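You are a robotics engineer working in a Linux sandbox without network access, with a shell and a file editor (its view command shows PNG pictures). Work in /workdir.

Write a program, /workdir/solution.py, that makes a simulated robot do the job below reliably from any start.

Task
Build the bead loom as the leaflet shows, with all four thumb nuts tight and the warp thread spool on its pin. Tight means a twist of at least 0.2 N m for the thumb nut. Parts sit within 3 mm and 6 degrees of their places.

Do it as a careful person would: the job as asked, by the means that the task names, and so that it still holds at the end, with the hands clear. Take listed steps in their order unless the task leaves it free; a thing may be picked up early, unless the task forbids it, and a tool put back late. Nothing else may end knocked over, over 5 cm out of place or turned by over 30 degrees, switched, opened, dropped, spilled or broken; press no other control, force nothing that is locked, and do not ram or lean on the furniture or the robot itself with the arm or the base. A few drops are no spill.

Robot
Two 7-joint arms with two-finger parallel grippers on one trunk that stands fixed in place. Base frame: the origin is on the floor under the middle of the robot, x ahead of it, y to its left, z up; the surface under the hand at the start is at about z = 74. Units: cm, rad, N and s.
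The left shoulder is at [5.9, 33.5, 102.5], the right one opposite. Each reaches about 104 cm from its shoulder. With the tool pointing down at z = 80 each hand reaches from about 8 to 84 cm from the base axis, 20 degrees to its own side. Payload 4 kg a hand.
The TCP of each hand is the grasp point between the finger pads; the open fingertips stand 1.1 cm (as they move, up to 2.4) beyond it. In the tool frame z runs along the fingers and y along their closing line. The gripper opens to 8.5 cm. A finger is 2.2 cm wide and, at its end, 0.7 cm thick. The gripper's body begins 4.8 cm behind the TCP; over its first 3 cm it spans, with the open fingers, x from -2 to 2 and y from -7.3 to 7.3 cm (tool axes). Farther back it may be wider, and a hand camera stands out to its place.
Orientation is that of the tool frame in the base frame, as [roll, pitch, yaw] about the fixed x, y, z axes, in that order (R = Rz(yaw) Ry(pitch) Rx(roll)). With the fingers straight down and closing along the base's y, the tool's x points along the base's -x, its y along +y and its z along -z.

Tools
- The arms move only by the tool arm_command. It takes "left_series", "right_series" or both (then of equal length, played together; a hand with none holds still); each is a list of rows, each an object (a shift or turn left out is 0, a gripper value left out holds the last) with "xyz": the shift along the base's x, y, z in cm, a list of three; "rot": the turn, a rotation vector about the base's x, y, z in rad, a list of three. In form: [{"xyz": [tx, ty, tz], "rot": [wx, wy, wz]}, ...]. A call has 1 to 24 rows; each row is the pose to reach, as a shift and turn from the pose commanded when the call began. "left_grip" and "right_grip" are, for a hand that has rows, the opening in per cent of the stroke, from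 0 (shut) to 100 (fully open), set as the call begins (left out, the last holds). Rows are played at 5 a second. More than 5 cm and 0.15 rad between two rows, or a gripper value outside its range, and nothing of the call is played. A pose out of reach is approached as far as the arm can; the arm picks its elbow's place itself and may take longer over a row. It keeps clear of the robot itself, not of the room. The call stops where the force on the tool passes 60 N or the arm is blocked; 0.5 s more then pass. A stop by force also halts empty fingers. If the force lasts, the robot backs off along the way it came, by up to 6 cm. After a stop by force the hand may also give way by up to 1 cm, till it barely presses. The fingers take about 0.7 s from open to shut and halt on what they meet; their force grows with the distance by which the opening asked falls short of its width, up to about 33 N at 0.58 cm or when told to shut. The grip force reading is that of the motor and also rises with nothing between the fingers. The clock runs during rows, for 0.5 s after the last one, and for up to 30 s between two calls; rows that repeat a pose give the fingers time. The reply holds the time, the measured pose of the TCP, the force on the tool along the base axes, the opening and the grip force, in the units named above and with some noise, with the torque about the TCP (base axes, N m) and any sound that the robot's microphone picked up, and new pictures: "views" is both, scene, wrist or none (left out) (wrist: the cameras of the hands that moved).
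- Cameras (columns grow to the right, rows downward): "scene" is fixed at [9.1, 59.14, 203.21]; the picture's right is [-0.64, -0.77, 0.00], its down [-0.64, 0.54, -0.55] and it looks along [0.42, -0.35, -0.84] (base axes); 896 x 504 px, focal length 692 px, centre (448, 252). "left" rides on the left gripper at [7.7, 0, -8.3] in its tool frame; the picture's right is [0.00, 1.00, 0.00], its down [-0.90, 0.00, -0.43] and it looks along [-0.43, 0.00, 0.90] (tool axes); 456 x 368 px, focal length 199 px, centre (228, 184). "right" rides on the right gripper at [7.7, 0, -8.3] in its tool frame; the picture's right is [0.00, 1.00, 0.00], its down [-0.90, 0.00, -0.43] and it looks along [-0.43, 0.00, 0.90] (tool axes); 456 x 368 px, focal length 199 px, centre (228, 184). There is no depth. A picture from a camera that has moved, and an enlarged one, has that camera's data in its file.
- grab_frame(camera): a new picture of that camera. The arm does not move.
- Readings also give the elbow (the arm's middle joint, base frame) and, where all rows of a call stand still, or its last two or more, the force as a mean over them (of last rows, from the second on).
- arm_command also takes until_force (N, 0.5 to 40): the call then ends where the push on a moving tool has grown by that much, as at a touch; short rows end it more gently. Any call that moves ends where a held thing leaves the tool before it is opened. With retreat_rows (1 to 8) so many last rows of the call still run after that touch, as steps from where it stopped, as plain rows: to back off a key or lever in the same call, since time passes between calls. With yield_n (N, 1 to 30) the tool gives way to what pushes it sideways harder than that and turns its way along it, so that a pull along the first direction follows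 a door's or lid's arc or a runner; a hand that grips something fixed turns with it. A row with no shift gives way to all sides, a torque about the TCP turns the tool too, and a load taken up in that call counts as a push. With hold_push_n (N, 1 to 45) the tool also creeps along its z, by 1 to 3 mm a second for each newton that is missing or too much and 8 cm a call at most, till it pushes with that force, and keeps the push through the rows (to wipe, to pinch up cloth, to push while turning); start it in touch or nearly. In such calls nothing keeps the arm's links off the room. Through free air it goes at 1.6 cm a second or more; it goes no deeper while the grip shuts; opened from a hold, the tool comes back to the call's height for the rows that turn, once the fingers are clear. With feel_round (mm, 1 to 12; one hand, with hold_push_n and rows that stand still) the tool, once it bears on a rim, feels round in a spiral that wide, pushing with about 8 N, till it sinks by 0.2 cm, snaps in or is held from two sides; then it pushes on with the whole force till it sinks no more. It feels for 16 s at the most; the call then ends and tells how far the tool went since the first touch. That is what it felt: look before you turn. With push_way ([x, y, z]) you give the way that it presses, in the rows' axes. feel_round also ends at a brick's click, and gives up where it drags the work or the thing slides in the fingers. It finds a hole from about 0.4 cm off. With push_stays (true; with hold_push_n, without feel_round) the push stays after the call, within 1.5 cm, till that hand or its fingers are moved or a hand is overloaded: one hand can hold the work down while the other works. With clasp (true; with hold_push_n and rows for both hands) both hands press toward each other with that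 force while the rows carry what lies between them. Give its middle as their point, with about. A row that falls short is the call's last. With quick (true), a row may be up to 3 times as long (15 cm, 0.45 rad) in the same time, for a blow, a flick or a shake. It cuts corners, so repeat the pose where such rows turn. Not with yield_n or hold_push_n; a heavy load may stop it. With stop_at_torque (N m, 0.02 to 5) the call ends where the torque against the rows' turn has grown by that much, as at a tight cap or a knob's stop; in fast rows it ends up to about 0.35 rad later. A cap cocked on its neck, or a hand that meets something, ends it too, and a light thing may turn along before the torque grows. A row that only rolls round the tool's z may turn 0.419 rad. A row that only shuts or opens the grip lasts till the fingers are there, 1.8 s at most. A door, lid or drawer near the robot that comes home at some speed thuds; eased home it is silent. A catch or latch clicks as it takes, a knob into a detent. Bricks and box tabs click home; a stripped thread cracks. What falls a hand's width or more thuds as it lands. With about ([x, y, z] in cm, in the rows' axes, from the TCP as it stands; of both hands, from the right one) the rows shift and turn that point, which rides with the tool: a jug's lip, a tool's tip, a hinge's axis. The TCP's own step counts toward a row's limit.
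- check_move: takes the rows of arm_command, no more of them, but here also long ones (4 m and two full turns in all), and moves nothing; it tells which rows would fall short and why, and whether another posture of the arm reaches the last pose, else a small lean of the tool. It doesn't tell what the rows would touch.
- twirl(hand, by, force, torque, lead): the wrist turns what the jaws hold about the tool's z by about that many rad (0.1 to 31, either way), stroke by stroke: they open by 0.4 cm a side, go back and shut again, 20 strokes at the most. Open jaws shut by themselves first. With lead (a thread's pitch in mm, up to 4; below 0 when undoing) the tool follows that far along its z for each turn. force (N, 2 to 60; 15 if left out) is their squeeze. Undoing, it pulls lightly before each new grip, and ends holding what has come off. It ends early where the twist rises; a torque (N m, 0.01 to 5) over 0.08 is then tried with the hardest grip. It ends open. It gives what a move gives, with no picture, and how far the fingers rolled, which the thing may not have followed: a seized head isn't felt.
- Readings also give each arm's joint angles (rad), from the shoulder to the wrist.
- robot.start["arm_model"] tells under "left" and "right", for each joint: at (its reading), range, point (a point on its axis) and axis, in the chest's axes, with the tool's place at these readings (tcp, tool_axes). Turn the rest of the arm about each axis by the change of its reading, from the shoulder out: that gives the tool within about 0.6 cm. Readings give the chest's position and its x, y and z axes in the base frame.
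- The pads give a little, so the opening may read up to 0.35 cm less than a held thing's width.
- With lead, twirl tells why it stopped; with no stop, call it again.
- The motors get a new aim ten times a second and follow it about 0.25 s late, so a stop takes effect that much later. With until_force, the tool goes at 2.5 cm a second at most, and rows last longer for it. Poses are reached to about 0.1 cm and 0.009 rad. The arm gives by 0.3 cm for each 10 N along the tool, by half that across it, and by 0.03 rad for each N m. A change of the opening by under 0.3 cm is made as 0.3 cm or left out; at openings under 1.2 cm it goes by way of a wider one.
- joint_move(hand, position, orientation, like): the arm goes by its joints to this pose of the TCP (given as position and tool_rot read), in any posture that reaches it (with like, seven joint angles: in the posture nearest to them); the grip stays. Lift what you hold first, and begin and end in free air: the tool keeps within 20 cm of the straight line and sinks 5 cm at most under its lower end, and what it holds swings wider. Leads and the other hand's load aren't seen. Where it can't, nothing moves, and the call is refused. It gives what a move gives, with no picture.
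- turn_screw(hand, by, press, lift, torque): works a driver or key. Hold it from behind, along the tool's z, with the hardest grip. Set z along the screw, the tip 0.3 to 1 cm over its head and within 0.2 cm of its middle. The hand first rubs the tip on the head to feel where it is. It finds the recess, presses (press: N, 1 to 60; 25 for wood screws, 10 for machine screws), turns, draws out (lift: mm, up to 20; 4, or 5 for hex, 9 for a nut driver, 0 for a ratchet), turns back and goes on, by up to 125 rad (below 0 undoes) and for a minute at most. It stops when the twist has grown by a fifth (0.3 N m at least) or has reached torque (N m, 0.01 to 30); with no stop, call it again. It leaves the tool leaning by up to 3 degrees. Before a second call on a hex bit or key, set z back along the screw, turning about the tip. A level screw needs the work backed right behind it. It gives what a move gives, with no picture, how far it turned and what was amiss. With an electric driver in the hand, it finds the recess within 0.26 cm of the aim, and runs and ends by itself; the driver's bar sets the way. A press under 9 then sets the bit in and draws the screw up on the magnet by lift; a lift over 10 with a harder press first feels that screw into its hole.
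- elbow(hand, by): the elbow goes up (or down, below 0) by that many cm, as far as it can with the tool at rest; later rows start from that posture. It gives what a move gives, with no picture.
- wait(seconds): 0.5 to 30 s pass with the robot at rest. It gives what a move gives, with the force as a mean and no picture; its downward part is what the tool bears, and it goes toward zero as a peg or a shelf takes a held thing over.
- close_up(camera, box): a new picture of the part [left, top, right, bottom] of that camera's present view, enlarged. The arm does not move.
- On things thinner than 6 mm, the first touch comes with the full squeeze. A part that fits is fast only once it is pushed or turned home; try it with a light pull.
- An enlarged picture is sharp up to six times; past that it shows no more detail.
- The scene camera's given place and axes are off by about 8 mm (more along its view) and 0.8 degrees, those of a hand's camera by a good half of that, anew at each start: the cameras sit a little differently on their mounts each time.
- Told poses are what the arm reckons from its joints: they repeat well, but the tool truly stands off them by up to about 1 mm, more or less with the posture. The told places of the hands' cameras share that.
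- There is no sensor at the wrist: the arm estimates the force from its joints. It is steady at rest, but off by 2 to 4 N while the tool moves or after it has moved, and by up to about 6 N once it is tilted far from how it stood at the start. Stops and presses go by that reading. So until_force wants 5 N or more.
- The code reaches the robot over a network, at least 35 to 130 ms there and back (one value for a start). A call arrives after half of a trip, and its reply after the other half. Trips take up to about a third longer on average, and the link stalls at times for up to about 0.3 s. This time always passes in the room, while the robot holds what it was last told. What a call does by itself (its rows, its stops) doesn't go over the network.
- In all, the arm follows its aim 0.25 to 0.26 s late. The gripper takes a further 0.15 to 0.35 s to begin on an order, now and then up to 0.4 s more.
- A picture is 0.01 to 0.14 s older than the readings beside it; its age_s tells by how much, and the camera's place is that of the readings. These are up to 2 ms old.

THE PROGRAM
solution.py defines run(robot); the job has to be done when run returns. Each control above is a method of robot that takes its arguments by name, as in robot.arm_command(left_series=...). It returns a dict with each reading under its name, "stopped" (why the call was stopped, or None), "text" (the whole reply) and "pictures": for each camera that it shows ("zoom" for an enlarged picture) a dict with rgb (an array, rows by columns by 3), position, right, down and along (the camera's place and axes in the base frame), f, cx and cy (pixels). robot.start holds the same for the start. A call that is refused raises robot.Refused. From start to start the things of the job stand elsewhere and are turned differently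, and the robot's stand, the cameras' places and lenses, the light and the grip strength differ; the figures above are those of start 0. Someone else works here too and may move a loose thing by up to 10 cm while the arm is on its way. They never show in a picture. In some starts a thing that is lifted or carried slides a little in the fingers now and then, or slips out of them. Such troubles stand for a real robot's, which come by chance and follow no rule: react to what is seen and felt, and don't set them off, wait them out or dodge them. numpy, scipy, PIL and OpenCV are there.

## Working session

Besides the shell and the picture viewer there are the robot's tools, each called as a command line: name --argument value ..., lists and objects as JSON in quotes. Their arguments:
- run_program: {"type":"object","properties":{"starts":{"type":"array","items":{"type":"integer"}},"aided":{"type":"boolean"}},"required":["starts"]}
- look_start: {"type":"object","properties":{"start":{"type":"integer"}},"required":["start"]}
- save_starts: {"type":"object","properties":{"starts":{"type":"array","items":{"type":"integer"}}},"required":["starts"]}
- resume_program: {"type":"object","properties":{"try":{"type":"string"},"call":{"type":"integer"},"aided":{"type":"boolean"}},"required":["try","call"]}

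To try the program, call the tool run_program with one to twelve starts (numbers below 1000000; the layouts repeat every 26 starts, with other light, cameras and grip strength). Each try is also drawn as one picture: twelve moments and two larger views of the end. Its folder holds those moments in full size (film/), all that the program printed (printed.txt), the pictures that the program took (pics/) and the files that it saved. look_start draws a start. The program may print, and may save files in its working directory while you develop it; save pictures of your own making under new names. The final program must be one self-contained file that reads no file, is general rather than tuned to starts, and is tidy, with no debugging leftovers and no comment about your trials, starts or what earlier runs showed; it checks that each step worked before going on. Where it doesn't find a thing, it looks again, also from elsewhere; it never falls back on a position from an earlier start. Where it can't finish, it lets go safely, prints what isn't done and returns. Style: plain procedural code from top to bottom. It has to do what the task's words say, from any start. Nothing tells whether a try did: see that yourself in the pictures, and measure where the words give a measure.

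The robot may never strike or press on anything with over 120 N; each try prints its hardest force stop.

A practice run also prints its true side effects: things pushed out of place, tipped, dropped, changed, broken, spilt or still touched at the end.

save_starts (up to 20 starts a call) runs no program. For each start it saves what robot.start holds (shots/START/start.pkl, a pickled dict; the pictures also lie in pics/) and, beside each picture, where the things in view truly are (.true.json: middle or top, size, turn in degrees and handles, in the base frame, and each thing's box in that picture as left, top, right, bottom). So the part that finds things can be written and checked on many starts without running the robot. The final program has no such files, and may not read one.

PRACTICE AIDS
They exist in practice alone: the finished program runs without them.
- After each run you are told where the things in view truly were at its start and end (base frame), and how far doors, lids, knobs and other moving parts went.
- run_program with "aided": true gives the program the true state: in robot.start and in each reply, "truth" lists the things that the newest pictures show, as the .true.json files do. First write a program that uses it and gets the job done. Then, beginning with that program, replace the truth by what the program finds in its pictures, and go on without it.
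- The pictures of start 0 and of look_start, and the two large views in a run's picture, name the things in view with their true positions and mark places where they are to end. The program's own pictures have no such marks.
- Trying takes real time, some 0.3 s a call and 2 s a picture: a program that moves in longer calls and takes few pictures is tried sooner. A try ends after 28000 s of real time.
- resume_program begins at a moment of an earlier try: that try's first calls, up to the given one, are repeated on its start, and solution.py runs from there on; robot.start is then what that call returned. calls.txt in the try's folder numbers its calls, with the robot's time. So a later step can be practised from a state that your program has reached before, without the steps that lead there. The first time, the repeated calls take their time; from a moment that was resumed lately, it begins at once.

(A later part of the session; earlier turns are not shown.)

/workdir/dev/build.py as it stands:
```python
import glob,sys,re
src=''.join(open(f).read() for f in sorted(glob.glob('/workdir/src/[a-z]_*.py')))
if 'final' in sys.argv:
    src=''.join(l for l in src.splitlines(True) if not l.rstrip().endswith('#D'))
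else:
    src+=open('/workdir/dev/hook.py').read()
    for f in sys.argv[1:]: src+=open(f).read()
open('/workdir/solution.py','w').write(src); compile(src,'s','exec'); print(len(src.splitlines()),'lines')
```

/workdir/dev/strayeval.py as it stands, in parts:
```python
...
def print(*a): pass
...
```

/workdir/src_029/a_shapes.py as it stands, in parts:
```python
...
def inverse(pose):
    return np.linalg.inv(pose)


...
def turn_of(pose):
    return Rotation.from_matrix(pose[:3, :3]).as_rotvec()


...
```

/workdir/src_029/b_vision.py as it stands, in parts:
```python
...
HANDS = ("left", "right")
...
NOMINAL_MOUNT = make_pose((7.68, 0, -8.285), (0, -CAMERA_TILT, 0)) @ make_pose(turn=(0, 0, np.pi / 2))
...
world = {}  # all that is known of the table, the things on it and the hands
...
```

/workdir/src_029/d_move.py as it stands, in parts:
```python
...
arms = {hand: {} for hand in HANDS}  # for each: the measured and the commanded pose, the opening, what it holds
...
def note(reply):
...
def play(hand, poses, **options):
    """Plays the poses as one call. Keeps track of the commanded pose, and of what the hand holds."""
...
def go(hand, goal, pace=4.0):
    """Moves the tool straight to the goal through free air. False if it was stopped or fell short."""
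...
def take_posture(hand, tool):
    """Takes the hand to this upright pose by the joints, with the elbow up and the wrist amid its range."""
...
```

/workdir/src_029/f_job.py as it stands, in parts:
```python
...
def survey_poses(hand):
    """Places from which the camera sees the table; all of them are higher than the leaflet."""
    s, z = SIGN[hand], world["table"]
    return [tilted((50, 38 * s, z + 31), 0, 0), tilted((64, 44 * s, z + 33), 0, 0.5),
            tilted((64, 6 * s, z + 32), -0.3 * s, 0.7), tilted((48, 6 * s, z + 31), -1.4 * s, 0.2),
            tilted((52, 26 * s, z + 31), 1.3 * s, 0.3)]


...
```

```bash
cd /workdir && cat > dev/probe_mount.py <<'E'


def run(robot):
    world.update(robot=robot)
    note(robot.start)
    for arm in arms.values():
        arm.update(aim=arm["tool"], doubt=1.0, held=None, parked=False)
    world['table']=74.0
    def rep(h,r):
        p=r['pictures'][h]
        camera=np.eye(4); camera[:3,:3]=Rotation.from_matrix(np.stack([p['right'],p['down'],p['along']],1)).as_matrix(); camera[:3,3]=p['position']
        d=inverse(arms[h]['tool'])@camera@inverse(NOMINAL_MOUNT)
        _bi.print(h,d[:3,3],turn_of(d),arms[h]['tool'][:3,3],camera[:3,3])
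    for h in HANDS:
        rep(h,robot.start)
        take_posture(h, survey_poses(h)[0])
        for tool in survey_poses(h)[:2]+survey_poses(h)[4:]:
            go(h,tool)
            for k in range(2): rep(h,play(h,[arms[h]['aim']],views='wrist'))
E
python3 dev/build.py dev/probe_mount.py
```

```text
2040 lines
```

run_program --starts '[1016,25]'

```text
start 1016: the program ran to its end; ended at 36 s after 20 calls; force stops 0; side effects: none; picture: runs/030_start1016/film.png
truly, at the start (base frame, cm): loom base middle [66.7, 5.7, 77.9], turned -90.0 degrees; loom side middle [68.8, 40.8, 76.0], turned 4.0 degrees; loom top rail middle [69.2, 28.6, 74.6], turned 5.0 degrees; warp roller middle [78.3, -9.5, 75.3], turned 162.0 degrees; spring bridge middle [63.4, -22.4, 75.7], turned -45.0 degrees; loom side middle [67.4, 51.9, 76.0], turned -173.0 degrees; loom top rail middle [70.7, 34.3, 74.6], turned 179.0 degrees; warp roller middle [79.8, 12.3, 75.3], turned -152.0 degrees; spring bridge middle [52.2, -29.5, 75.7], turned -155.0 degrees; warp thread spool middle [69.0, -38.6, 76.6], turned 75.0 degrees; thumb nut middle [48.7, -13.3, 74.8], turned -115.0 degrees; thumb nut middle [51.1, 9.3, 74.8], turned 115.0 degrees; thumb nut middle [49.2, 15.6, 74.8], turned -63.0 degrees; thumb nut middle [50.6, -4.1, 74.8], turned 68.0 degrees
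truly, at the end (base frame, cm): loom base middle [66.7, 5.7, 77.9], turned -90.0 degrees; loom side middle [68.8, 40.8, 76.0], turned 4.0 degrees; loom top rail middle [69.2, 28.6, 74.6], turned 5.0 degrees; warp roller middle [78.3, -9.5, 75.3], turned 162.0 degrees; spring bridge middle [63.4, -22.4, 75.7], turned -45.0 degrees; loom side middle [67.4, 51.9, 76.0], turned -173.0 degrees; loom top rail middle [70.7, 34.3, 74.6], turned 179.0 degrees; warp roller middle [79.8, 12.3, 75.3], turned -152.0 degrees; spring bridge middle [52.2, -29.5, 75.7], turned -155.0 degrees; warp thread spool middle [69.0, -38.6, 76.6], turned 75.0 degrees; thumb nut middle [48.7, -13.3, 74.8], turned -115.0 degrees; thumb nut middle [51.1, 9.3, 74.8], turned 115.0 degrees; thumb nut middle [49.2, 15.6, 74.8], turned -63.0 degrees; thumb nut middle [50.6, -4.1, 74.8], turned 68.0 degrees
left [0.24  0.035 0.145] [0.    0.001 0.002] [ 49.38  22.67 100.88] [ 41.45  22.71 109.01]
left [ 0.239 -0.051  0.135] [0.    0.    0.001] [ 49.98  37.97 105.01] [ 57.92  37.97 113.14]
left [ 0.239 -0.051  0.135] [0.    0.    0.001] [ 49.98  37.97 105.01] [ 57.92  37.97 113.14]
left [ 0.243 -0.044  0.12 ] [0.001 0.002 0.   ] [ 64.01  44.04 107.01] [ 67.06  44.08 117.97]
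left [ 0.243 -0.044  0.12 ] [0.001 0.002 0.   ] [ 64.01  44.04 107.02] [ 67.06  44.08 117.98]
left [ 0.274 -0.005  0.155] [-0.002  0.001  0.   ] [ 52.01  26.05 105.01] [ 53.36  30.98 115.17]
left [ 0.271 -0.013  0.154] [0.    0.001 0.   ] [ 52.01  26.05 105.02] [ 53.35  30.98 115.18]
right [-0.021 -0.02  -0.026] [-0. -0.  0.] [ 43.2  -15.8  109.81] [ 35.54 -15.82 118.12]
right [0.019 0.037 0.002] [-0.001  0.001  0.001] [ 49.97 -38.   105.03] [ 57.64 -38.02 113.34]
right [0.019 0.037 0.002] [-0.001  0.001  0.001] [ 49.97 -38.   105.03] [ 57.64 -38.02 113.34]
right [0.017 0.018 0.031] [-0.001  0.001  0.001] [ 64.04 -44.01 107.  ] [ 66.89 -44.03 117.92]
right [0.026 0.017 0.036] [-0.001  0.001  0.001] [ 64.04 -44.01 107.  ] [ 66.9  -44.03 117.92]
right [0.04  0.002 0.005] [0.001 0.001 0.002] [ 51.97 -25.97 104.99] [ 53.28 -30.66 115.21]
right [0.049 0.005 0.008] [0.001 0.001 0.001] [ 51.97 -25.96 105.01] [ 53.28 -30.66 115.23]

start 25: the program ran to its end; ended at 36 s after 20 calls; force stops 0; side effects: none; picture: runs/030_start25/film.png
truly, at the start (base frame, cm): loom base middle [45.9, -12.3, 77.9], turned -94.0 degrees; loom side middle [39.6, 19.3, 76.0], turned 154.0 degrees; loom top rail middle [61.1, -4.3, 74.6], turned -79.0 degrees; warp roller middle [66.8, -33.3, 75.3], turned -106.0 degrees; spring bridge middle [32.3, -37.0, 75.7], turned -122.0 degrees; loom side middle [54.1, 31.0, 76.0], turned 4.0 degrees; loom top rail middle [46.1, 37.9, 74.6], turned -176.0 degrees; warp roller middle [49.8, -51.1, 75.3], turned -131.0 degrees; spring bridge middle [31.7, -11.7, 75.7], turned -129.0 degrees; warp thread spool middle [52.3, -40.5, 76.6], turned 115.0 degrees; thumb nut middle [61.4, 14.4, 74.8], turned -67.0 degrees;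 thumb nut middle [45.1, -38.7, 74.8], turned 49.0 degrees; thumb nut middle [34.5, -24.6, 74.8], turned -155.0 degrees; thumb nut middle [31.3, -49.7, 74.8], turned -176.0 degrees
truly, at the end (base frame, cm): loom base middle [45.9, -12.3, 77.9], turned -94.0 degrees; loom side middle [39.6, 19.3, 76.0], turned 154.0 degrees; loom top rail middle [61.1, -4.3, 74.6], turned -79.0 degrees; warp roller middle [66.8, -33.3, 75.3], turned -106.0 degrees; spring bridge middle [32.3, -37.0, 75.7], turned -122.0 degrees; loom side middle [54.1, 31.0, 76.0], turned 4.0 degrees; loom top rail middle [46.1, 37.9, 74.6], turned -176.0 degrees; warp roller middle [49.8, -51.1, 75.3], turned -131.0 degrees; spring bridge middle [31.7, -11.7, 75.7], turned -129.0 degrees; warp thread spool middle [52.3, -40.5, 76.6], turned 115.0 degrees; thumb nut middle [61.4, 14.4, 74.8], turned -67.0 degrees; thumb nut middle [45.1, -38.7, 74.8], turned 49.0 degrees; thumb nut middle [34.5, -24.6, 74.8], turned -155.0 degrees; thumb nut middle [31.3, -49.7, 74.8], turned -176.0 degrees; loom leaflet middle [80.1, -0.4, 87.3], turned -87.0 degrees
left [ 0.309 -0.006  0.144] [0.001 0.001 0.   ] [ 37.61   1.42 105.21] [ 29.61   1.42 113.34]
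left [0.213 0.02  0.117] [-0.001  0.     0.   ] [ 50.03  38.   105.01] [ 57.89  38.   113.21]
left [0.212 0.021 0.115] [-0.001  0.002  0.   ] [ 50.03  38.   105.01] [ 57.89  38.   113.21]
left [0.211 0.007 0.091] [-0.001  0.002 -0.001] [ 63.93  44.02 107.01] [ 66.94  44.05 117.98]
left [0.211 0.007 0.091] [-0.001  0.002 -0.001] [ 63.93  44.02 107.02] [ 66.94  44.05 117.99]
left [ 0.232 -0.041  0.105] [-0.    -0.001 -0.   ] [ 51.98  25.95 105.01] [ 53.28  30.89 115.18]
left [ 0.223 -0.027  0.113] [-0.001 -0.001  0.   ] [ 51.97  25.96 105.02] [ 53.28  30.89 115.18]
right [-0.031  0.012 -0.024] [ 0.001 -0.001 -0.002] [ 50.62 -36.99 100.91] [ 42.95 -37.   109.2 ]
right [ 0.043 -0.004  0.017] [-0.001  0.002 -0.001] [ 50.03 -37.97 104.98] [ 57.74 -37.95 113.26]
right [ 0.043 -0.004  0.017] [-0.001  0.002 -0.001] [ 50.03 -37.97 104.98] [ 57.74 -37.95 113.26]
right [0.02  0.002 0.028] [-0.     0.002 -0.001] [ 63.99 -44.03 107.01] [ 66.78 -44.04 117.95]
right [0.029 0.003 0.033] [-0.     0.002 -0.001] [ 63.99 -44.03 107.01] [ 66.79 -44.04 117.95]
right [ 0.007 -0.025 -0.002] [0.002 0.    0.001] [ 52.01 -25.98 104.97] [ 53.32 -30.65 115.18]
right [ 0.007 -0.036  0.008] [-0.     0.     0.001] [ 52.   -25.98 104.98] [ 53.32 -30.65 115.18]
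```

```bash
cd /workdir && grep -n "NOMINAL_MOUNT\|CAMERA_TILT" src/*.py dev/*.py | cut -c1-170; sed -n 1,75p src/a_shapes.py
```

```text
src/b_vision.py:4:CAMERA_TILT = 0.4452
src/b_vision.py:5:NOMINAL_MOUNT = make_pose((7.68, 0, -8.285), (0, -CAMERA_TILT, 0)) @ make_pose(turn=(0, 0, np.pi / 2))
src/b_vision.py:53:    return {"hand": hand, "tool": camera @ inverse(NOMINAL_MOUNT), "f": picture["f"],
src/f_job.py:153:    world.update(robot=robot, table=74.0, mount={hand: NOMINAL_MOUNT for hand in HANDS},
src/f_job.py:177:        world["mount"] = {hand: NOMINAL_MOUNT for hand in HANDS}
src/f_job.py:194:        print('mount', hand, (inverse(NOMINAL_MOUNT) @ world['mount'][hand])[:3, 3], turn_of(inverse(NOMINAL_MOUNT) @ world['mount'][hand]))  #D
dev/dv.py:16:    world['mount']={h:NOMINAL_MOUNT.copy() for h in HANDS}; world['table']=74.0; world['top']=np.ones(GRID.shape[:2],bool)
dev/dv.py:36:    world['mount']={h:NOMINAL_MOUNT.copy() for h in HANDS}
dev/probe_mount.py:12:        d=inverse(arms[h]['tool'])@camera@inverse(NOMINAL_MOUNT)
dev/replay.py:12:    world.update(table=74.0, mount={hand: NOMINAL_MOUNT for hand in HANDS}, top=np.ones(GRID.shape[:2], bool))
dev/t3.py:11:        d=inverse(NOMINAL_MOUNT)@world['mount'][h]
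"""Builds the bead loom: sides, rollers, bridges, top rails, thumb nuts, spool.

Lengths are in cm and angles in rad. A pose is a 4 x 4 matrix in the robot's base frame.
The parts are found by fitting their outlines to the pictures of the hand cameras.
"""
from functools import lru_cache
from itertools import product

import cv2
import numpy as np
from scipy import ndimage
from scipy.linalg import block_diag
from scipy.spatial.transform import Rotation

# ---------------------------------------------------------------- poses

UP = np.array([0.0, 0.0, 1.0])


def make_pose(position=(0, 0, 0), turn=(0, 0, 0)):
    """A pose from a position and a rotation vector."""
    pose = np.eye(4)
    pose[:3, :3] = Rotation.from_rotvec(np.array(turn, float)).as_matrix()
    pose[:3, 3] = position
    return pose


def inverse(pose):
    return np.linalg.inv(pose)


def apply(pose, points):
    return np.asarray(points, float) @ pose[:3, :3].T + pose[:3, 3]


def turn_of(pose):
    return Rotation.from_matrix(pose[:3, :3]).as_rotvec()


def yaw_of(pose):
    return np.arctan2(pose[1, 0], pose[0, 0])


def shifted(pose, shift):
    return make_pose(shift) @ pose


def norm(vector):
    return np.linalg.norm(vector, axis=-1)


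def wrap(angle, period=2 * np.pi):
    return (angle + period / 2) % period - period / 2


# ---------------------------------------------------------------- shapes

GREY, TEAL, YELLOW, BROWN, RED, HAND = range(6)


def prism(first, second, colour):
    """The convex solid between two rings of corners: its faces, and points on its edges.

    An edge point holds its place, the edge's direction, the normals of the two faces that meet there, and the colour.
    """
    first, second = np.array(first, float), np.array(second, float)
    corners, count = np.vstack([first, second]), len(first)
    centre = corners.mean(0)
    cap = np.cross(first[1] - first[0], first[2] - first[1])
    normals = np.vstack([np.cross(np.roll(first, -1, 0) - first, second - first), cap, cap])
    anchors = np.vstack([first, first[0], second[0]])
    normals *= (np.sign(((anchors - centre) * normals).sum(1)) / norm(normals))[:, None]
    starts = np.vstack([first, first, second])
    spans = np.vstack([second, np.roll(first, -1, 0), np.roll(second, -1, 0)]) - starts
    faces = np.c_[np.tile(normals[:count], (3, 1)),
```

```bash
cd /workdir && sed -n 75,210p src/a_shapes.py; cat src/c_find.py
```

```text
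    faces = np.c_[np.tile(normals[:count], (3, 1)),
                  np.vstack([np.roll(normals[:count], 1, 0), normals[count:].repeat(count, 0)])]
    steps = np.maximum(np.round(norm(spans) / 0.3), 1).astype(int)
    edge = np.arange(3 * count).repeat(steps)
    share = (np.arange(len(edge)) - (np.cumsum(steps) - steps)[edge] + 0.5) / steps[edge]
    edges = np.c_[starts[edge] + share[:, None] * spans[edge], (spans / norm(spans)[:, None])[edge], faces[edge],
                  np.full(len(edge), colour)]
    return {"normals": normals, "offsets": (normals * anchors).sum(1), "corners": corners, "colour": colour,
            "centre": centre, "radius": norm(corners - centre).max(), "edges": edges}


def block(xs, ys, zs, colour):
    ring = [(xs[0], ys[0]), (xs[1], ys[0]), (xs[1], ys[1]), (xs[0], ys[1])]
    return prism([(x, y, zs[0]) for x, y in ring], [(x, y, zs[1]) for x, y in ring], colour)


def post(x, y, zs, radii, colour, count=24):
    """An upright cone or cylinder."""
    angles = np.arange(count) * 2 * np.pi / count
    return prism(*[[(x + r * np.cos(a), y + r * np.sin(a), z) for a in angles] for z, r in zip(zs, radii)], colour)


def shaft(xs, radii, colour, count=24):
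    """A cone or cylinder along the x axis."""
    angles = (np.arange(count) + 0.5) * 2 * np.pi / count
    return prism(*[[(x, r * np.cos(a), r * np.sin(a)) for a in angles] for x, r in zip(xs, radii)], colour)


def rim(x, y, z, radius, colour, facing=1):
    """Points round the mouth of an upright hole, in the form of a solid's edge points."""
    angles = np.arange(20) * np.pi / 10
    return [np.r_[x + radius * np.cos(a), y + radius * np.sin(a), z, -np.sin(a), np.cos(a), 0,
                  0, 0, facing, -np.cos(a), -np.sin(a), 0, colour] for a in angles]


def make_shape(solids, rims=()):
    edges = np.vstack([solid["edges"] for solid in solids])
    rims = np.array(rims, float).reshape(-1, edges.shape[1])
    corners = np.vstack([solid["corners"] for solid in solids])
    centre = (corners.min(0) + corners.max(0)) / 2
    return {"solids": solids, "edges": np.vstack([edges, rims]), "corners": corners, "centre": centre,
            "radius": norm(corners - centre).max(), "is_rim": np.arange(len(edges) + len(rims)) >= len(edges)}


# The loom's frame: the origin is on the table amid the studs, x runs along the base, away from the pin.
STUD = 4.5
BASE_TOP = 1.8
STUD_TOP = 7.8
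PIN_X = -18.0
PIN_TOP = 6.0
BRIDGE_X = 9.2
ROLLER_X = 12.5
STUDS = [(x, y) for y in (-STUD, STUD) for x in (-STUD, STUD)]

# A part's frame: x runs along it, the origin is amid its underside (on the axis of a roller).
SHAPES = {
    "base": make_shape(
        [block((-21.1, 15.4), (-6.6, 6.6), (0.35, 1.75), BROWN),
         post(PIN_X, 0, (1.75, 5.5), (0.6, 0.6), YELLOW), post(PIN_X, 0, (5.5, PIN_TOP), (0.6, 0.42), YELLOW)]
        + [post(x, y, (1.75, STUD_TOP), (0.3, 0.3), GREY, 12) for x, y in STUDS]),
    "stud": make_shape([post(0, 0, (0, STUD_TOP), (0.3, 0.3), GREY, 12)]),
    "side": make_shape(
        [block((-14.5, 14.5), (-0.8, 0.8), (0, 2.75), YELLOW), block((-8.4, 8.4), (-0.8, 0.8), (2.75, 4), YELLOW)]
        + [block((s * a, s * b), (-0.8, 0.8), (2.75, z), YELLOW)
           for s in (-1, 1) for a, b, z in ((10.0, 12.0, 4), (12.0, 13.0, 3.12), (13.0, 14.5, 4))],
        [point for x in (-STUD, STUD) for point in rim(x, 0, 4, 0.35, YELLOW) + rim(x, 0, 0, 0.35, YELLOW, -1)]),
    "rail": make_shape(
        [block((-14.5, 14.5), (-0.8, 0.8), (0, 1.2), TEAL)],
        [point for x in (-STUD, STUD) for point in rim(x, 0, 1.2, 0.35, TEAL) + rim(x, 0, 0, 0.35, TEAL, -1)]),
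    "roller": make_shape(
        [shaft((-3.5, 3.5), (1.2, 1.2), YELLOW), shaft((-5.6, 5.6), (0.4, 0.4), GREY, 8)]
        + [shaft((s * 5.6, s * 6.9), (1.28, 1.28), TEAL) for s in (-1, 1)]),
    "bridge": make_shape(
        [block((-5.3, 5.3), (-0.7, 0.7), (0.05, 1.1), BROWN), block((-3.5, 3.5), (-0.7, 0.7), (1.1, 2.8), BROWN),
         block((-3.2, 3.2), (-0.3, 0.3), (2.8, 3.4), GREY)]),
    "nut": make_shape(
        [post(0, 0, (0, 0.55), (0.85, 0.85), YELLOW), post(0, 0, (0.55, 1.5), (1.27, 1.27), YELLOW),
         post(0, 0, (1.5, 1.6), (1.27, 1.2), YELLOW)]),
    "spool": make_shape(
        [post(0, 0, (0, 0.75), (1.85, 1.55), YELLOW), post(0, 0, (0.75, 4.1), (1.56, 1.6), RED),
         post(0, 0, (4.1, 4.6), (1.6, 1.05), RED), post(0, 0, (4.6, 5.0), (1.04, 1.04), YELLOW)]),
    # Its origin is amid the lower edge of the sheet, and x points to its back.
    "leaflet": make_shape([prism(*[[(0, y, 0), (15.3, y, 26.6), (19.7, y, 0)] for y in (-21, 21)], GREY)]),
}


def make_thing(kind, pose, lie=0):
    """lie is the angle by which the thing has fallen over, about its own x axis."""
    return {"kind": kind, "shape": SHAPES[kind], "pose": pose, "lie": lie}


def joined(things):
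    """These things as one, in the frame of the first."""
    frame = inverse(things[0]["pose"])
    solids = [prism(*np.split(apply(frame @ thing["pose"], solid["corners"]), 2), solid["colour"])
              for thing in things for solid in thing["shape"]["solids"]]
    return dict(things[0], shape=make_shape(solids))


def centre_of(thing):
    return apply(thing["pose"], thing["shape"]["centre"])


def without(things, *left_out):
    return [thing for thing in things if not any(thing is other for other in left_out)]


def tip_reach(width):
    """How far the fingertips stand beyond the TCP at this opening."""
    return 2.39 - 5.7 + np.sqrt(5.7 ** 2 - (width / 2 - 0.65) ** 2)


@lru_cache(maxsize=None)
def hand_shape(width):
    """The fingers, the gripper's body, its camera and the wrist, in the tool frame."""
    half, tip = width / 2, tip_reach(width)

    def section(x, inner, outer, z, side):
        return [(-x, side * inner, z), (x, side * inner, z), (x, side * outer, z), (-x, side * outer, z)]

    solids = [block((-2, 2), (-4, 4), (-7.8, -5.2), HAND), post(0, 0, (-30, -7.8), (4.6, 3.9), HAND, 12),
              block((-5.8, -3), (-1.8, 1.8), (-12.5, -7), HAND), block((6, 10.5), (-1.8, 1.8), (-12, -7.2), HAND)]
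    for s in (-1, 1):
        finger = [section(x, half, half + thickness, tip - back, s)
                  for x, thickness, back in ((0.7, 0.75, 0), (1.1, 0.8, 0.5), (1.1, 1.5, 1.8), (1.2, 1.6, 3.8))]
        solids += [prism(first, second, HAND) for first, second in zip(finger, finger[1:])]
        solids.append(prism(section(1.95, half + 0.3, half + 3.1, tip - 3.8, s),
                            section(1.95, 0.7, 6.1 + 0.14 * width, -7.5, s), HAND))
    return make_shape(solids)


def hand_at(tool, width):
    return {"kind": "hand", "shape": hand_shape(round(float(width), 1)), "pose": tool}


# ---------------------------------------------------------------- finding things

CELL = 0.25
GRID = np.stack(np.meshgrid(np.arange(15, 115, CELL), np.arange(-75, 80, CELL), indexing="ij"), -1)
VOXEL = 0.3
SLICE = 0.9  # things are sought by their cross-section this high over the table
COUNTS = {"side": 2, "rail": 2, "roller": 2, "bridge": 2, "spool": 1, "nut": 4}
LEAST_SCORE = {"base": 0.4, "side": 0.68, "rail": 0.68, "roller": 0.6, "bridge": 0.5, "spool": 0.35, "nut": 0.55}
LEAST_EVIDENCE = {"side": 0.4, "rail": 0.4, "roller": 0.4, "bridge": 0.12, "spool": 0.2, "nut": 0.35}

# The angles at which a part can come to rest on the table: upright, aslant, lying, upside down.
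LIES = {"side": (0, np.pi / 2), "rail": (0, np.pi / 2), "roller": (0,), "bridge": (0, np.pi / 2),
        "spool": (0, 1.63, np.pi), "nut": (0, 0.92, np.pi / 2, np.pi)}
ROUND = ("nut", "spool", "stud")


def resting(kind, lie=0):
    """The pose of a part that rests on the table at this angle, with its middle over the origin."""
    pose = make_pose(turn=(lie, 0, 0))
    foot = 0 if kind == "base" else apply(pose, SHAPES[kind]["corners"])[:, 2].min()
    return shifted(pose, np.r_[-apply(pose, SHAPES[kind]["centre"])[:2], world["table"] - foot])


def turn_period(kind, lie):
    """After what turn on the table the part looks the same again."""
    if lie in (0, np.pi):
        return 2 * np.pi / 24 if kind in ROUND else np.pi
    return 2 * np.pi


def covered(view, things):
    """The pixels of the view that these things take up."""
    mask = np.zeros(view["classes"].shape, np.uint8)
    for thing in things:
        to_camera = inverse(camera_of(view)) @ thing["pose"]
        for solid in thing["shape"]["solids"]:
            local = apply(to_camera, solid["corners"])
            if local[:, 2].max() > 1:
                cv2.fillConvexPoly(mask, cv2.convexHull(to_pixels(view, local).astype(np.int32)), 1)
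    return cv2.dilate(mask, np.ones((5, 5)))


def colour_shares(views, known, height=SLICE):
    """For each colour, a map of the table: the share of the views that show it there. Known things are left out."""
    points = np.dstack([GRID, np.full(GRID.shape[:2], world["table"] + height)])
    sums = np.zeros((HAND, *GRID.shape[:2]), np.float32)
    for view in views:
        local = apply(inverse(camera_of(view)), points)
        pixels = to_pixels(view, local)
        classes = np.where(covered(view, known + foreground(view)), HAND, view["classes"]).astype(np.uint8)
        classes = sample(classes, pixels, cv2.INTER_NEAREST)
        weight = (in_picture(view, pixels, 1) & (local[..., 2] > 2)) * (40 / norm(local)) ** 3
        for colour in range(HAND):
            sums[colour] += weight * (classes == colour)
    return sums / (sums.sum(0) + 0.03)


def likely_poses(shares, kind, lie, count):
    """The poses at which the part's cross-section best suits the colour maps."""
    shape, rest = SHAPES[kind], resting(kind, lie)
    half = int((shape["radius"] + 2) / CELL)
    flat = np.stack(np.meshgrid(*[np.arange(-half, half + 1) * CELL] * 2, indexing="ij"), -1)
    points = np.dstack([flat, np.full(flat.shape[:2], world["table"] + SLICE)])
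    yaws = np.arange(0, turn_period(kind, lie) - 0.01, np.pi / (int(3 * shape["radius"]) + 6))
    scores = []
    for yaw in yaws:
        local = apply(inverse(make_pose(turn=yaw * UP) @ rest), points)
        section = np.full(flat.shape[:2], GREY)
        for solid in shape["solids"]:
            section[(local @ solid["normals"].T <= solid["offsets"]).all(-1)] = solid["colour"]
        gaps = cv2.distanceTransform((section == GREY).astype(np.uint8), cv2.DIST_L2, 3) * CELL
        ring = (gaps > 0.6) & (gaps < 1.7)
        colours = [colour for colour in np.unique(section) if colour != GREY]
        scores.append(np.mean([cv2.filter2D(shares[c], -1, (section == c) / (section == c).sum() - ring / ring.sum())
                               for c in colours], 0))
    best, turns = np.max(scores, 0), np.argmax(scores, 0)
    peaks = np.argwhere((best == cv2.dilate(best, np.ones((7, 7)))) & (best > 0.12) & world["top"])
    peaks = sorted(map(tuple, peaks), key=lambda peak: -best[peak])[:count]
    return [make_pose((*GRID[peak], 0), yaws[turns[peak]] * UP) @ rest for peak in peaks]


def colour_match(views, thing, others):
    """The share of the thing's visible parts that show their proper colour, or None if it is out of sight."""
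    solids = [solid for solid in thing["shape"]["solids"] if solid["colour"] != GREY]
    points = np.vstack([0.7 * solid["edges"][::3, :3] + 0.3 * solid["centre"] for solid in solids])
    points = apply(thing["pose"], points)
    tally = np.zeros((HAND + 1, 2))
    for view in views:
        camera = camera_of(view)
        local = apply(inverse(camera), points)
        pixels, rays = to_pixels(view, local), points - camera[:3, 3]
        depth, colour = first_hits(camera[:3, 3], rays, [thing])
        screen = first_hits(camera[:3, 3], rays, without(others, thing) + foreground(view))[0]
        seen = in_picture(view, pixels, 2) & (local[:, 2] > 2) & (depth < screen) & (colour > GREY)
        agrees = sample(view["classes"], pixels[None], cv2.INTER_NEAREST)[0] == colour
        np.add.at(tally, colour[seen], np.c_[agrees, np.ones(len(seen))][seen])
    tally = tally[tally[:, 1] > 8]
    return (tally[:, 0] / tally[:, 1]).mean() if len(tally) else None


def best_views(views, thing, count=4):
    """The views that show the thing from nearest by and most of it."""
    def worth(view):
        local = apply(inverse(camera_of(view)) @ thing["pose"], thing["shape"]["edges"][::20, :3])
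        return np.mean((in_picture(view, to_pixels(view, local), 4) & (local[:, 2] > 2)) / norm(local))

    return sorted(views, key=worth, reverse=True)[:count]


def confirm(views, thing, others, freedom=ON_TABLE, reaches=(1.2, 0.6, 0.3, 0.15)):
    """Fits one thing to the views. Gives how well the better half of them bears it out, from 0 to 1."""
    views, thing["score"] = best_views(views, thing), 0
    if not views:
        return 0
    fit(views, [thing], freedom, others, reaches)
    scores = thing["support"] * np.sqrt([colour_match([view], thing, others) or 0 for view in views])
    thing["score"] = np.mean(sorted(scores)[len(scores) // 2:])
    return thing["score"]


def find_loom(views, loom, known, count):
    """The base with all that is on it, at one of so many likeliest places and the right way round; or None."""
    poses = likely_poses(colour_shares(views, known, 1.5), "base", 0, count)
    poses += [pose @ make_pose(SHAPES["base"]["centre"] * (2, 0, 0), np.pi * UP) for pose in poses]
    guesses = [dict(loom, pose=pose) for pose in poses]
    guesses = [guess for guess in guesses if confirm(views, guess, known, reaches=(2.0, 1.2, 0.6, 0.3)) > 0.25]
    return max(guesses, key=lambda guess: guess["score"] * colour_match(views, guess, known), default=None)


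def most_plausible(guesses, known):
    """The best of those guesses that show well enough and don't overlap a known thing, or None."""
    guesses = [guess for guess in guesses
               if guess["score"] > LEAST_SCORE[guess["kind"]] and all(gap(guess, thing) > -0.3 for thing in known)]
    return max(guesses, key=lambda guess: guess["score"], default=None)


def find_part(views, kind, known, lies):
    """A part of this kind that rests on the table at one of these angles and isn't known yet, or None."""
    shares = colour_shares(views, known)
    guesses = [make_thing(kind, pose, lie) for lie in lies for pose in likely_poses(shares, kind, lie, 4)]
    return most_plausible([guess for guess in guesses if confirm(views, guess, known)], known)


def best_lie(views, part, known, floor=0.0):
    """The part as it most likely rests at about its place, on something this high over the table; or None."""
    kind, place, guesses = part["kind"], (*centre_of(part)[:2], floor), []
    for lie in LIES[kind]:
        for turn in np.arange(0, turn_period(kind, lie) - 0.01, np.pi / (6 if kind in ROUND else 1)):
            pose = make_pose(place, (yaw_of(part["pose"]) + turn) * UP) @ resting(kind, lie)
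            guesses.append(make_thing(kind, pose, lie))
            confirm(views, guesses[-1], known)
    print('   lies', kind, {round(lie, 2): round(float(max(g['score'] for g in guesses if g['lie'] == lie)), 2) for lie in LIES[kind]})  #D
    return most_plausible(guesses, known)


def surprise(view, known):
    """What the known things don't account for in a view, as one picture for each colour; and their depth.

    A pixel counts for a colour that it shows unexpectedly, and against it where it shows what is expected.
    In place of grey, which stands for glittering steel, it counts for edges that no known thing has.
    """
    camera, classes = camera_of(view), view["classes"]
    rays = rays_through(view, np.argwhere(classes >= 0)[:, ::-1] + 0.5)
    depth, expected = first_hits(camera[:3, 3], rays, known + foreground(view))
    ground = (camera[2, 3] - world["table"]) / np.maximum(-rays[:, 2], 1e-3)
    is_plain = np.where(expected < 0, world["top"][cell_of(camera[:3, 3] + rays * ground[:, None])], expected != GREY)
    depth, expected = np.minimum(depth, ground), expected.clip(0)
    depth, expected, is_plain = (values.reshape(classes.shape) for values in (depth, expected, is_plain))
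    shows = np.array([classes == colour for colour in range(HAND + 1)], float)
    shows[YELLOW] += 0.6 * shows[BROWN]  # pale wood in the shade
    gains = shows[:HAND] - np.take_along_axis(shows, expected[None], 0)
    edges = norm(ndimage.gaussian_gradient_magnitude(np.log(view["rgb"] + 20), (0.9, 0.9, 0), axes=(0, 1)))
    is_smooth = ~ndimage.binary_dilation(np.abs(ndimage.laplace(1 / depth)) * depth > 0.002, iterations=2)
    gains[GREY] = is_smooth * (np.minimum(edges / 0.2, 1) - 0.25)
    return gains * (is_plain & (classes != HAND)), depth


def evidence_in(views, known, corner, size):
    """For each colour and each cell of a box over the table: how much speaks for an unknown thing there."""
    cells = corner + VOXEL * np.moveaxis(np.mgrid[:size // VOXEL, :size // VOXEL, :13 // VOXEL], 0, -1)
    sums, seen = np.zeros((HAND, *cells.shape[:3]), np.float32), np.zeros(cells.shape[:3], np.float32)
    for view in views:
        gains, depth = surprise(view, known)
        local = apply(inverse(camera_of(view)), cells)
        pixels = to_pixels(view, local)
        rows, columns = (pixels[..., axis].astype(int).clip(0, depth.shape[1 - axis] - 1) for axis in (1, 0))
        in_sight = in_picture(view, pixels, 1) & (local[..., 2] > 2) & (local[..., 2] < depth[rows, columns] + VOXEL)
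        sums += gains[:, rows, columns] * in_sight
        seen += in_sight
    return (sums - 0.5) / (seen + 1)


def marks_of(kind):
    """Points of a part, from its middle, and what should show there: its colours, and a bridge's spring and edges."""
    shape, marks = SHAPES[kind], {}
    for solid in shape["solids"]:
        if solid["colour"] != GREY or kind == "bridge":
            marks.setdefault(solid["colour"], []).extend(0.75 * solid["edges"][:, :3] + 0.25 * solid["centre"])
    groups = list(marks.items()) + [(GREY, shape["edges"][shape["edges"][:, 12] == BROWN, :3])] * 2 * (kind == "bridge")
    count = 30 if shape["radius"] < 10 else 90
    return (np.vstack([np.random.permutation(points)[:count] for _, points in groups]) - shape["centre"],
            np.repeat([colour for colour, _ in groups], count))


def stray_guesses(views, kind, known, point):
    """The poses near this point in which the part best explains what the known things don't, the best first."""
    shape, (marks, colours) = SHAPES[kind], marks_of(kind)
    corner = np.r_[point[:2] - 26, world["table"]]
    evidence = evidence_in(views, known, corner, 52)

    def scores_of(centres, turns):
        turns = turns.as_matrix().transpose(0, 2, 1)
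        cells = np.moveaxis(centres[:, None] + marks @ turns - corner, 2, 0) / VOXEL
        layers = np.broadcast_to(colours, cells.shape[1:])
        scores = ndimage.map_coordinates(evidence, [layers, *cells], order=0, cval=-0.5)
        return scores.mean(1) - (np.abs(turns[:, 0, 2]) > 0.7)  # no part comes to rest on end

    # A random search: it begins with one mark on a cell that speaks for it, and goes on with the best poses.
    seeds = np.argsort(-evidence.reshape(HAND, -1), 1)[:, :1500]
    picks = np.random.randint(len(marks), size=20000)
    cells = np.unravel_index(seeds[colours[picks], np.random.randint(1500, size=len(picks))], evidence.shape[1:])
    turns = Rotation.from_euler("xyz", np.random.uniform(-1, 1, (len(picks), 3)) * (np.pi, 0.7, np.pi))
    centres = corner + VOXEL * np.transpose(cells) - turns.apply(marks[picks])
    for size in np.geomspace(0.9, 0.08, 100):
        moved, turned = size * np.random.randn(2, len(turns), 3)
        moved, turned = centres + moved, turns * Rotation.from_rotvec(turned / (1.2, shape["radius"], shape["radius"]))
        scores, trials = scores_of(centres, turns), scores_of(moved, turned)
        centres[trials > scores], turns[trials > scores] = moved[trials > scores], turned[trials > scores]
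        best = np.argsort(-np.maximum(scores, trials))[:int(1500 * size) + 100]
        centres, turns = centres[best], turns[best]
    guesses = []
    for centre, turn, score in zip(centres, turns, scores_of(centres, turns)):
        pose = make_pose(centre, turn.as_rotvec()) @ make_pose(-shape["centre"])
        if all(norm(apply(pose - guess["pose"], shape["corners"])).mean() > 1 for guess in guesses):
            guesses.append(dict(make_thing(kind, pose), score=score))
    rolls = [make_pose(shape["centre"], (k * np.pi / 4, 0, 0)) @ make_pose(-shape["centre"]) for k in range(1, 8)]
    return guesses[:6] + [dict(guesses[0], pose=guesses[0]["pose"] @ rolled) for rolled in rolls]


def find_stray(views, kind, known, point):
    """A part of this kind that has come to lie on or against other things near this point, at any angle; or None."""
    guesses = stray_guesses(views, kind, known, point)
    print('   strays', kind, [(centre_of(g).round(1), round(float(g['score']), 3)) for g in guesses[:2]])  #D
    if guesses[0]["score"] < LEAST_EVIDENCE[kind]:
        return None
    part = guesses[0]
    if kind != "bridge":  # a bridge's outline hardly shows against the base
        part = most_plausible([guess for guess in guesses if confirm(views, guess, known, ANY_WAY)], known)
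    if part is None:
        return None
    pose, centre = part["pose"], centre_of(part)
    if kind == "bridge" and abs(pose[2, 1]) > 0.96:  # it lies flat on its flank
        pose = make_pose(centre, (yaw_of(pose) + np.pi * (pose[2, 1] < 0)) * UP) @ make_pose(turn=(np.pi / 2, 0, 0))
        return make_thing(kind, pose @ make_pose(-part["shape"]["centre"]), np.pi / 2)
    if kind in ROUND:
        depth = first_hits(np.r_[centre[:2], world["table"] + 20], -UP[None], known)[0][0]
        level = best_lie(views, part, known, max(20 - depth, 0))
        if level is not None and level["score"] > part["score"] - 0.1:
            return level
        pose = pose @ make_pose(turn=np.arctan2(-pose[2, 0], pose[2, 1]) * UP)
    return dict(part, pose=pose, lie=np.arctan2(pose[2, 1], pose[2, 2]))


def is_stray(part):
    """Whether the part lies on or against other things."""
    return part["lie"] not in LIES[part["kind"]] or lowest([part]) > 0.5


def lowest(things):
    """How high over the table the lowest corner of these things is."""
    return min(apply(thing["pose"], thing["shape"]["corners"])[:, 2].min() for thing in things) - world["table"]


def find_leaflet(views, known):
    """The leaflet, by the two dark pictures at the foot of its white sheet, or None."""
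    def patch(across, up):
        return np.array([(0.5 * h, w, 0.866 * h) for w in across for h in up])

    ink = np.vstack([patch(np.linspace(-18.6, -1.5, 10), (2.2, 5, 7.9)), patch((8, 10, 12, 14), (4.5, 6.5))])
    paper = np.vstack([patch(np.linspace(-19, 19, 14), [0.9]), patch(np.linspace(-19, -11, 4), [9.3]),
                       patch((-20, 0, 1.5, 19), (3, 5, 7))])
    best, score = np.array([85.0, 5.0, 0.0]), 0
    for spans, counts in (((30, 35, 0.45), (61, 71, 9)), ((1.5, 1.5, 0.1), (11, 11, 11))):
        tries = best + np.stack(np.meshgrid(*[np.linspace(-s, s, n) for s, n in zip(spans, counts)]), -1).reshape(-1, 3)
        marks = np.vstack([ink, paper])
        flat = (tries[:, 0] + 1j * tries[:, 1])[:, None] + np.exp(1j * tries[:, 2:]) * (marks[:, 0] + 1j * marks[:, 1])
        points = np.dstack([flat.real, flat.imag, np.broadcast_to(world["table"] + marks[:, 2], flat.shape)])
        inked, seen = np.zeros((2, *flat.shape), np.float32)
        for view in views:
            local = apply(inverse(camera_of(view)), points)
            pixels = to_pixels(view, local)
            shade = view["rgb"].mean(2) < 0.6 * np.percentile(view["rgb"].mean(2), 85)
            shade = np.where(covered(view, known + foreground(view)), -1, shade)
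            shade = shade[pixels[..., 1].astype(int).clip(0, len(shade) - 1),
                          pixels[..., 0].astype(int).clip(0, shade.shape[1] - 1)]
            shows = in_picture(view, pixels, 1) & (local[..., 2] > 2) & (shade >= 0)
            inked += shows * shade
            seen += shows
        scores = (inked / (seen + 0.5))[:, :len(ink)].mean(1) - ((inked + 0.5) / (seen + 0.5))[:, len(ink):].mean(1)
        best, score = tries[scores.argmax()], scores.max()
    print('leaflet', round(float(score), 2))  #D
    return make_thing("leaflet", make_pose((*best[:2], world["table"]), best[2] * UP)) if score > 0.2 else None


def table_top(views, base):
    """The cells of the map that belong to the table: the grey rectangle round the base, back to the wall."""
    def stretch(marks, cell):
        marks = cv2.morphologyEx(marks.astype(np.uint8), cv2.MORPH_CLOSE, np.ones((int(7 / CELL) | 1, 1))).ravel()
        runs = np.cumsum(np.diff(marks, prepend=0) != 0)
        return runs == runs[cell]

    grey = colour_shares(views, [], 0)[GREY]
    grey[norm(GRID - centre_of(base)[:2]) < 16] = 1
    row, column = cell_of(centre_of(base))
    is_deep = (grey[:, np.abs(GRID[0, :, 1] - centre_of(base)[1]) < 40] > 0.8).mean(1) > 0.5
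    deep = stretch(is_deep | (np.arange(len(grey)) >= row), row)
    return np.outer(deep, stretch((grey[deep][:int(25 / CELL)] > 0.6).mean(0) > 0.15, column))


def cell_of(points):
    cells = np.round((np.asarray(points)[..., :2] - GRID[0, 0]) / CELL).astype(int)
    cells = cells.clip(0, np.array(GRID.shape[:2]) - 1)
    return cells[..., 0], cells[..., 1]


def gap(first, second, limit=3.0):
    """The distance between two things (below 0 where they overlap), or limit if it is more."""
    if norm(centre_of(first) - centre_of(second)) > first["shape"]["radius"] + second["shape"]["radius"] + limit:
        return limit
    least = limit
    for one, other in ((first, second), (second, first)):
        points = np.vstack([one["shape"]["edges"][:, :3], [solid["centre"] for solid in one["shape"]["solids"]]])
        points = apply(inverse(other["pose"]) @ one["pose"], points)
        points = points[norm(points - other["shape"]["centre"]) < other["shape"]["radius"] + limit]
        for solid in other["shape"]["solids"] if len(points) else ():
            near = points[norm(points - solid["centre"]) < solid["radius"] + least]
            if len(near):
                least = min(least, (near @ solid["normals"].T - solid["offsets"]).max(1).min())
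    return least


def calibrate(views, things, reaches):
    """Fits the things and each camera's place on its hand together."""
    for hand in HANDS:
        own = [view for view in views if view["hand"] == hand]
        if own:
            fit(own, things, ON_TABLE, reaches=reaches, mount_freedom=(0.6, 0.6, 0.6, 0.012, 0.012, 0.012))
```

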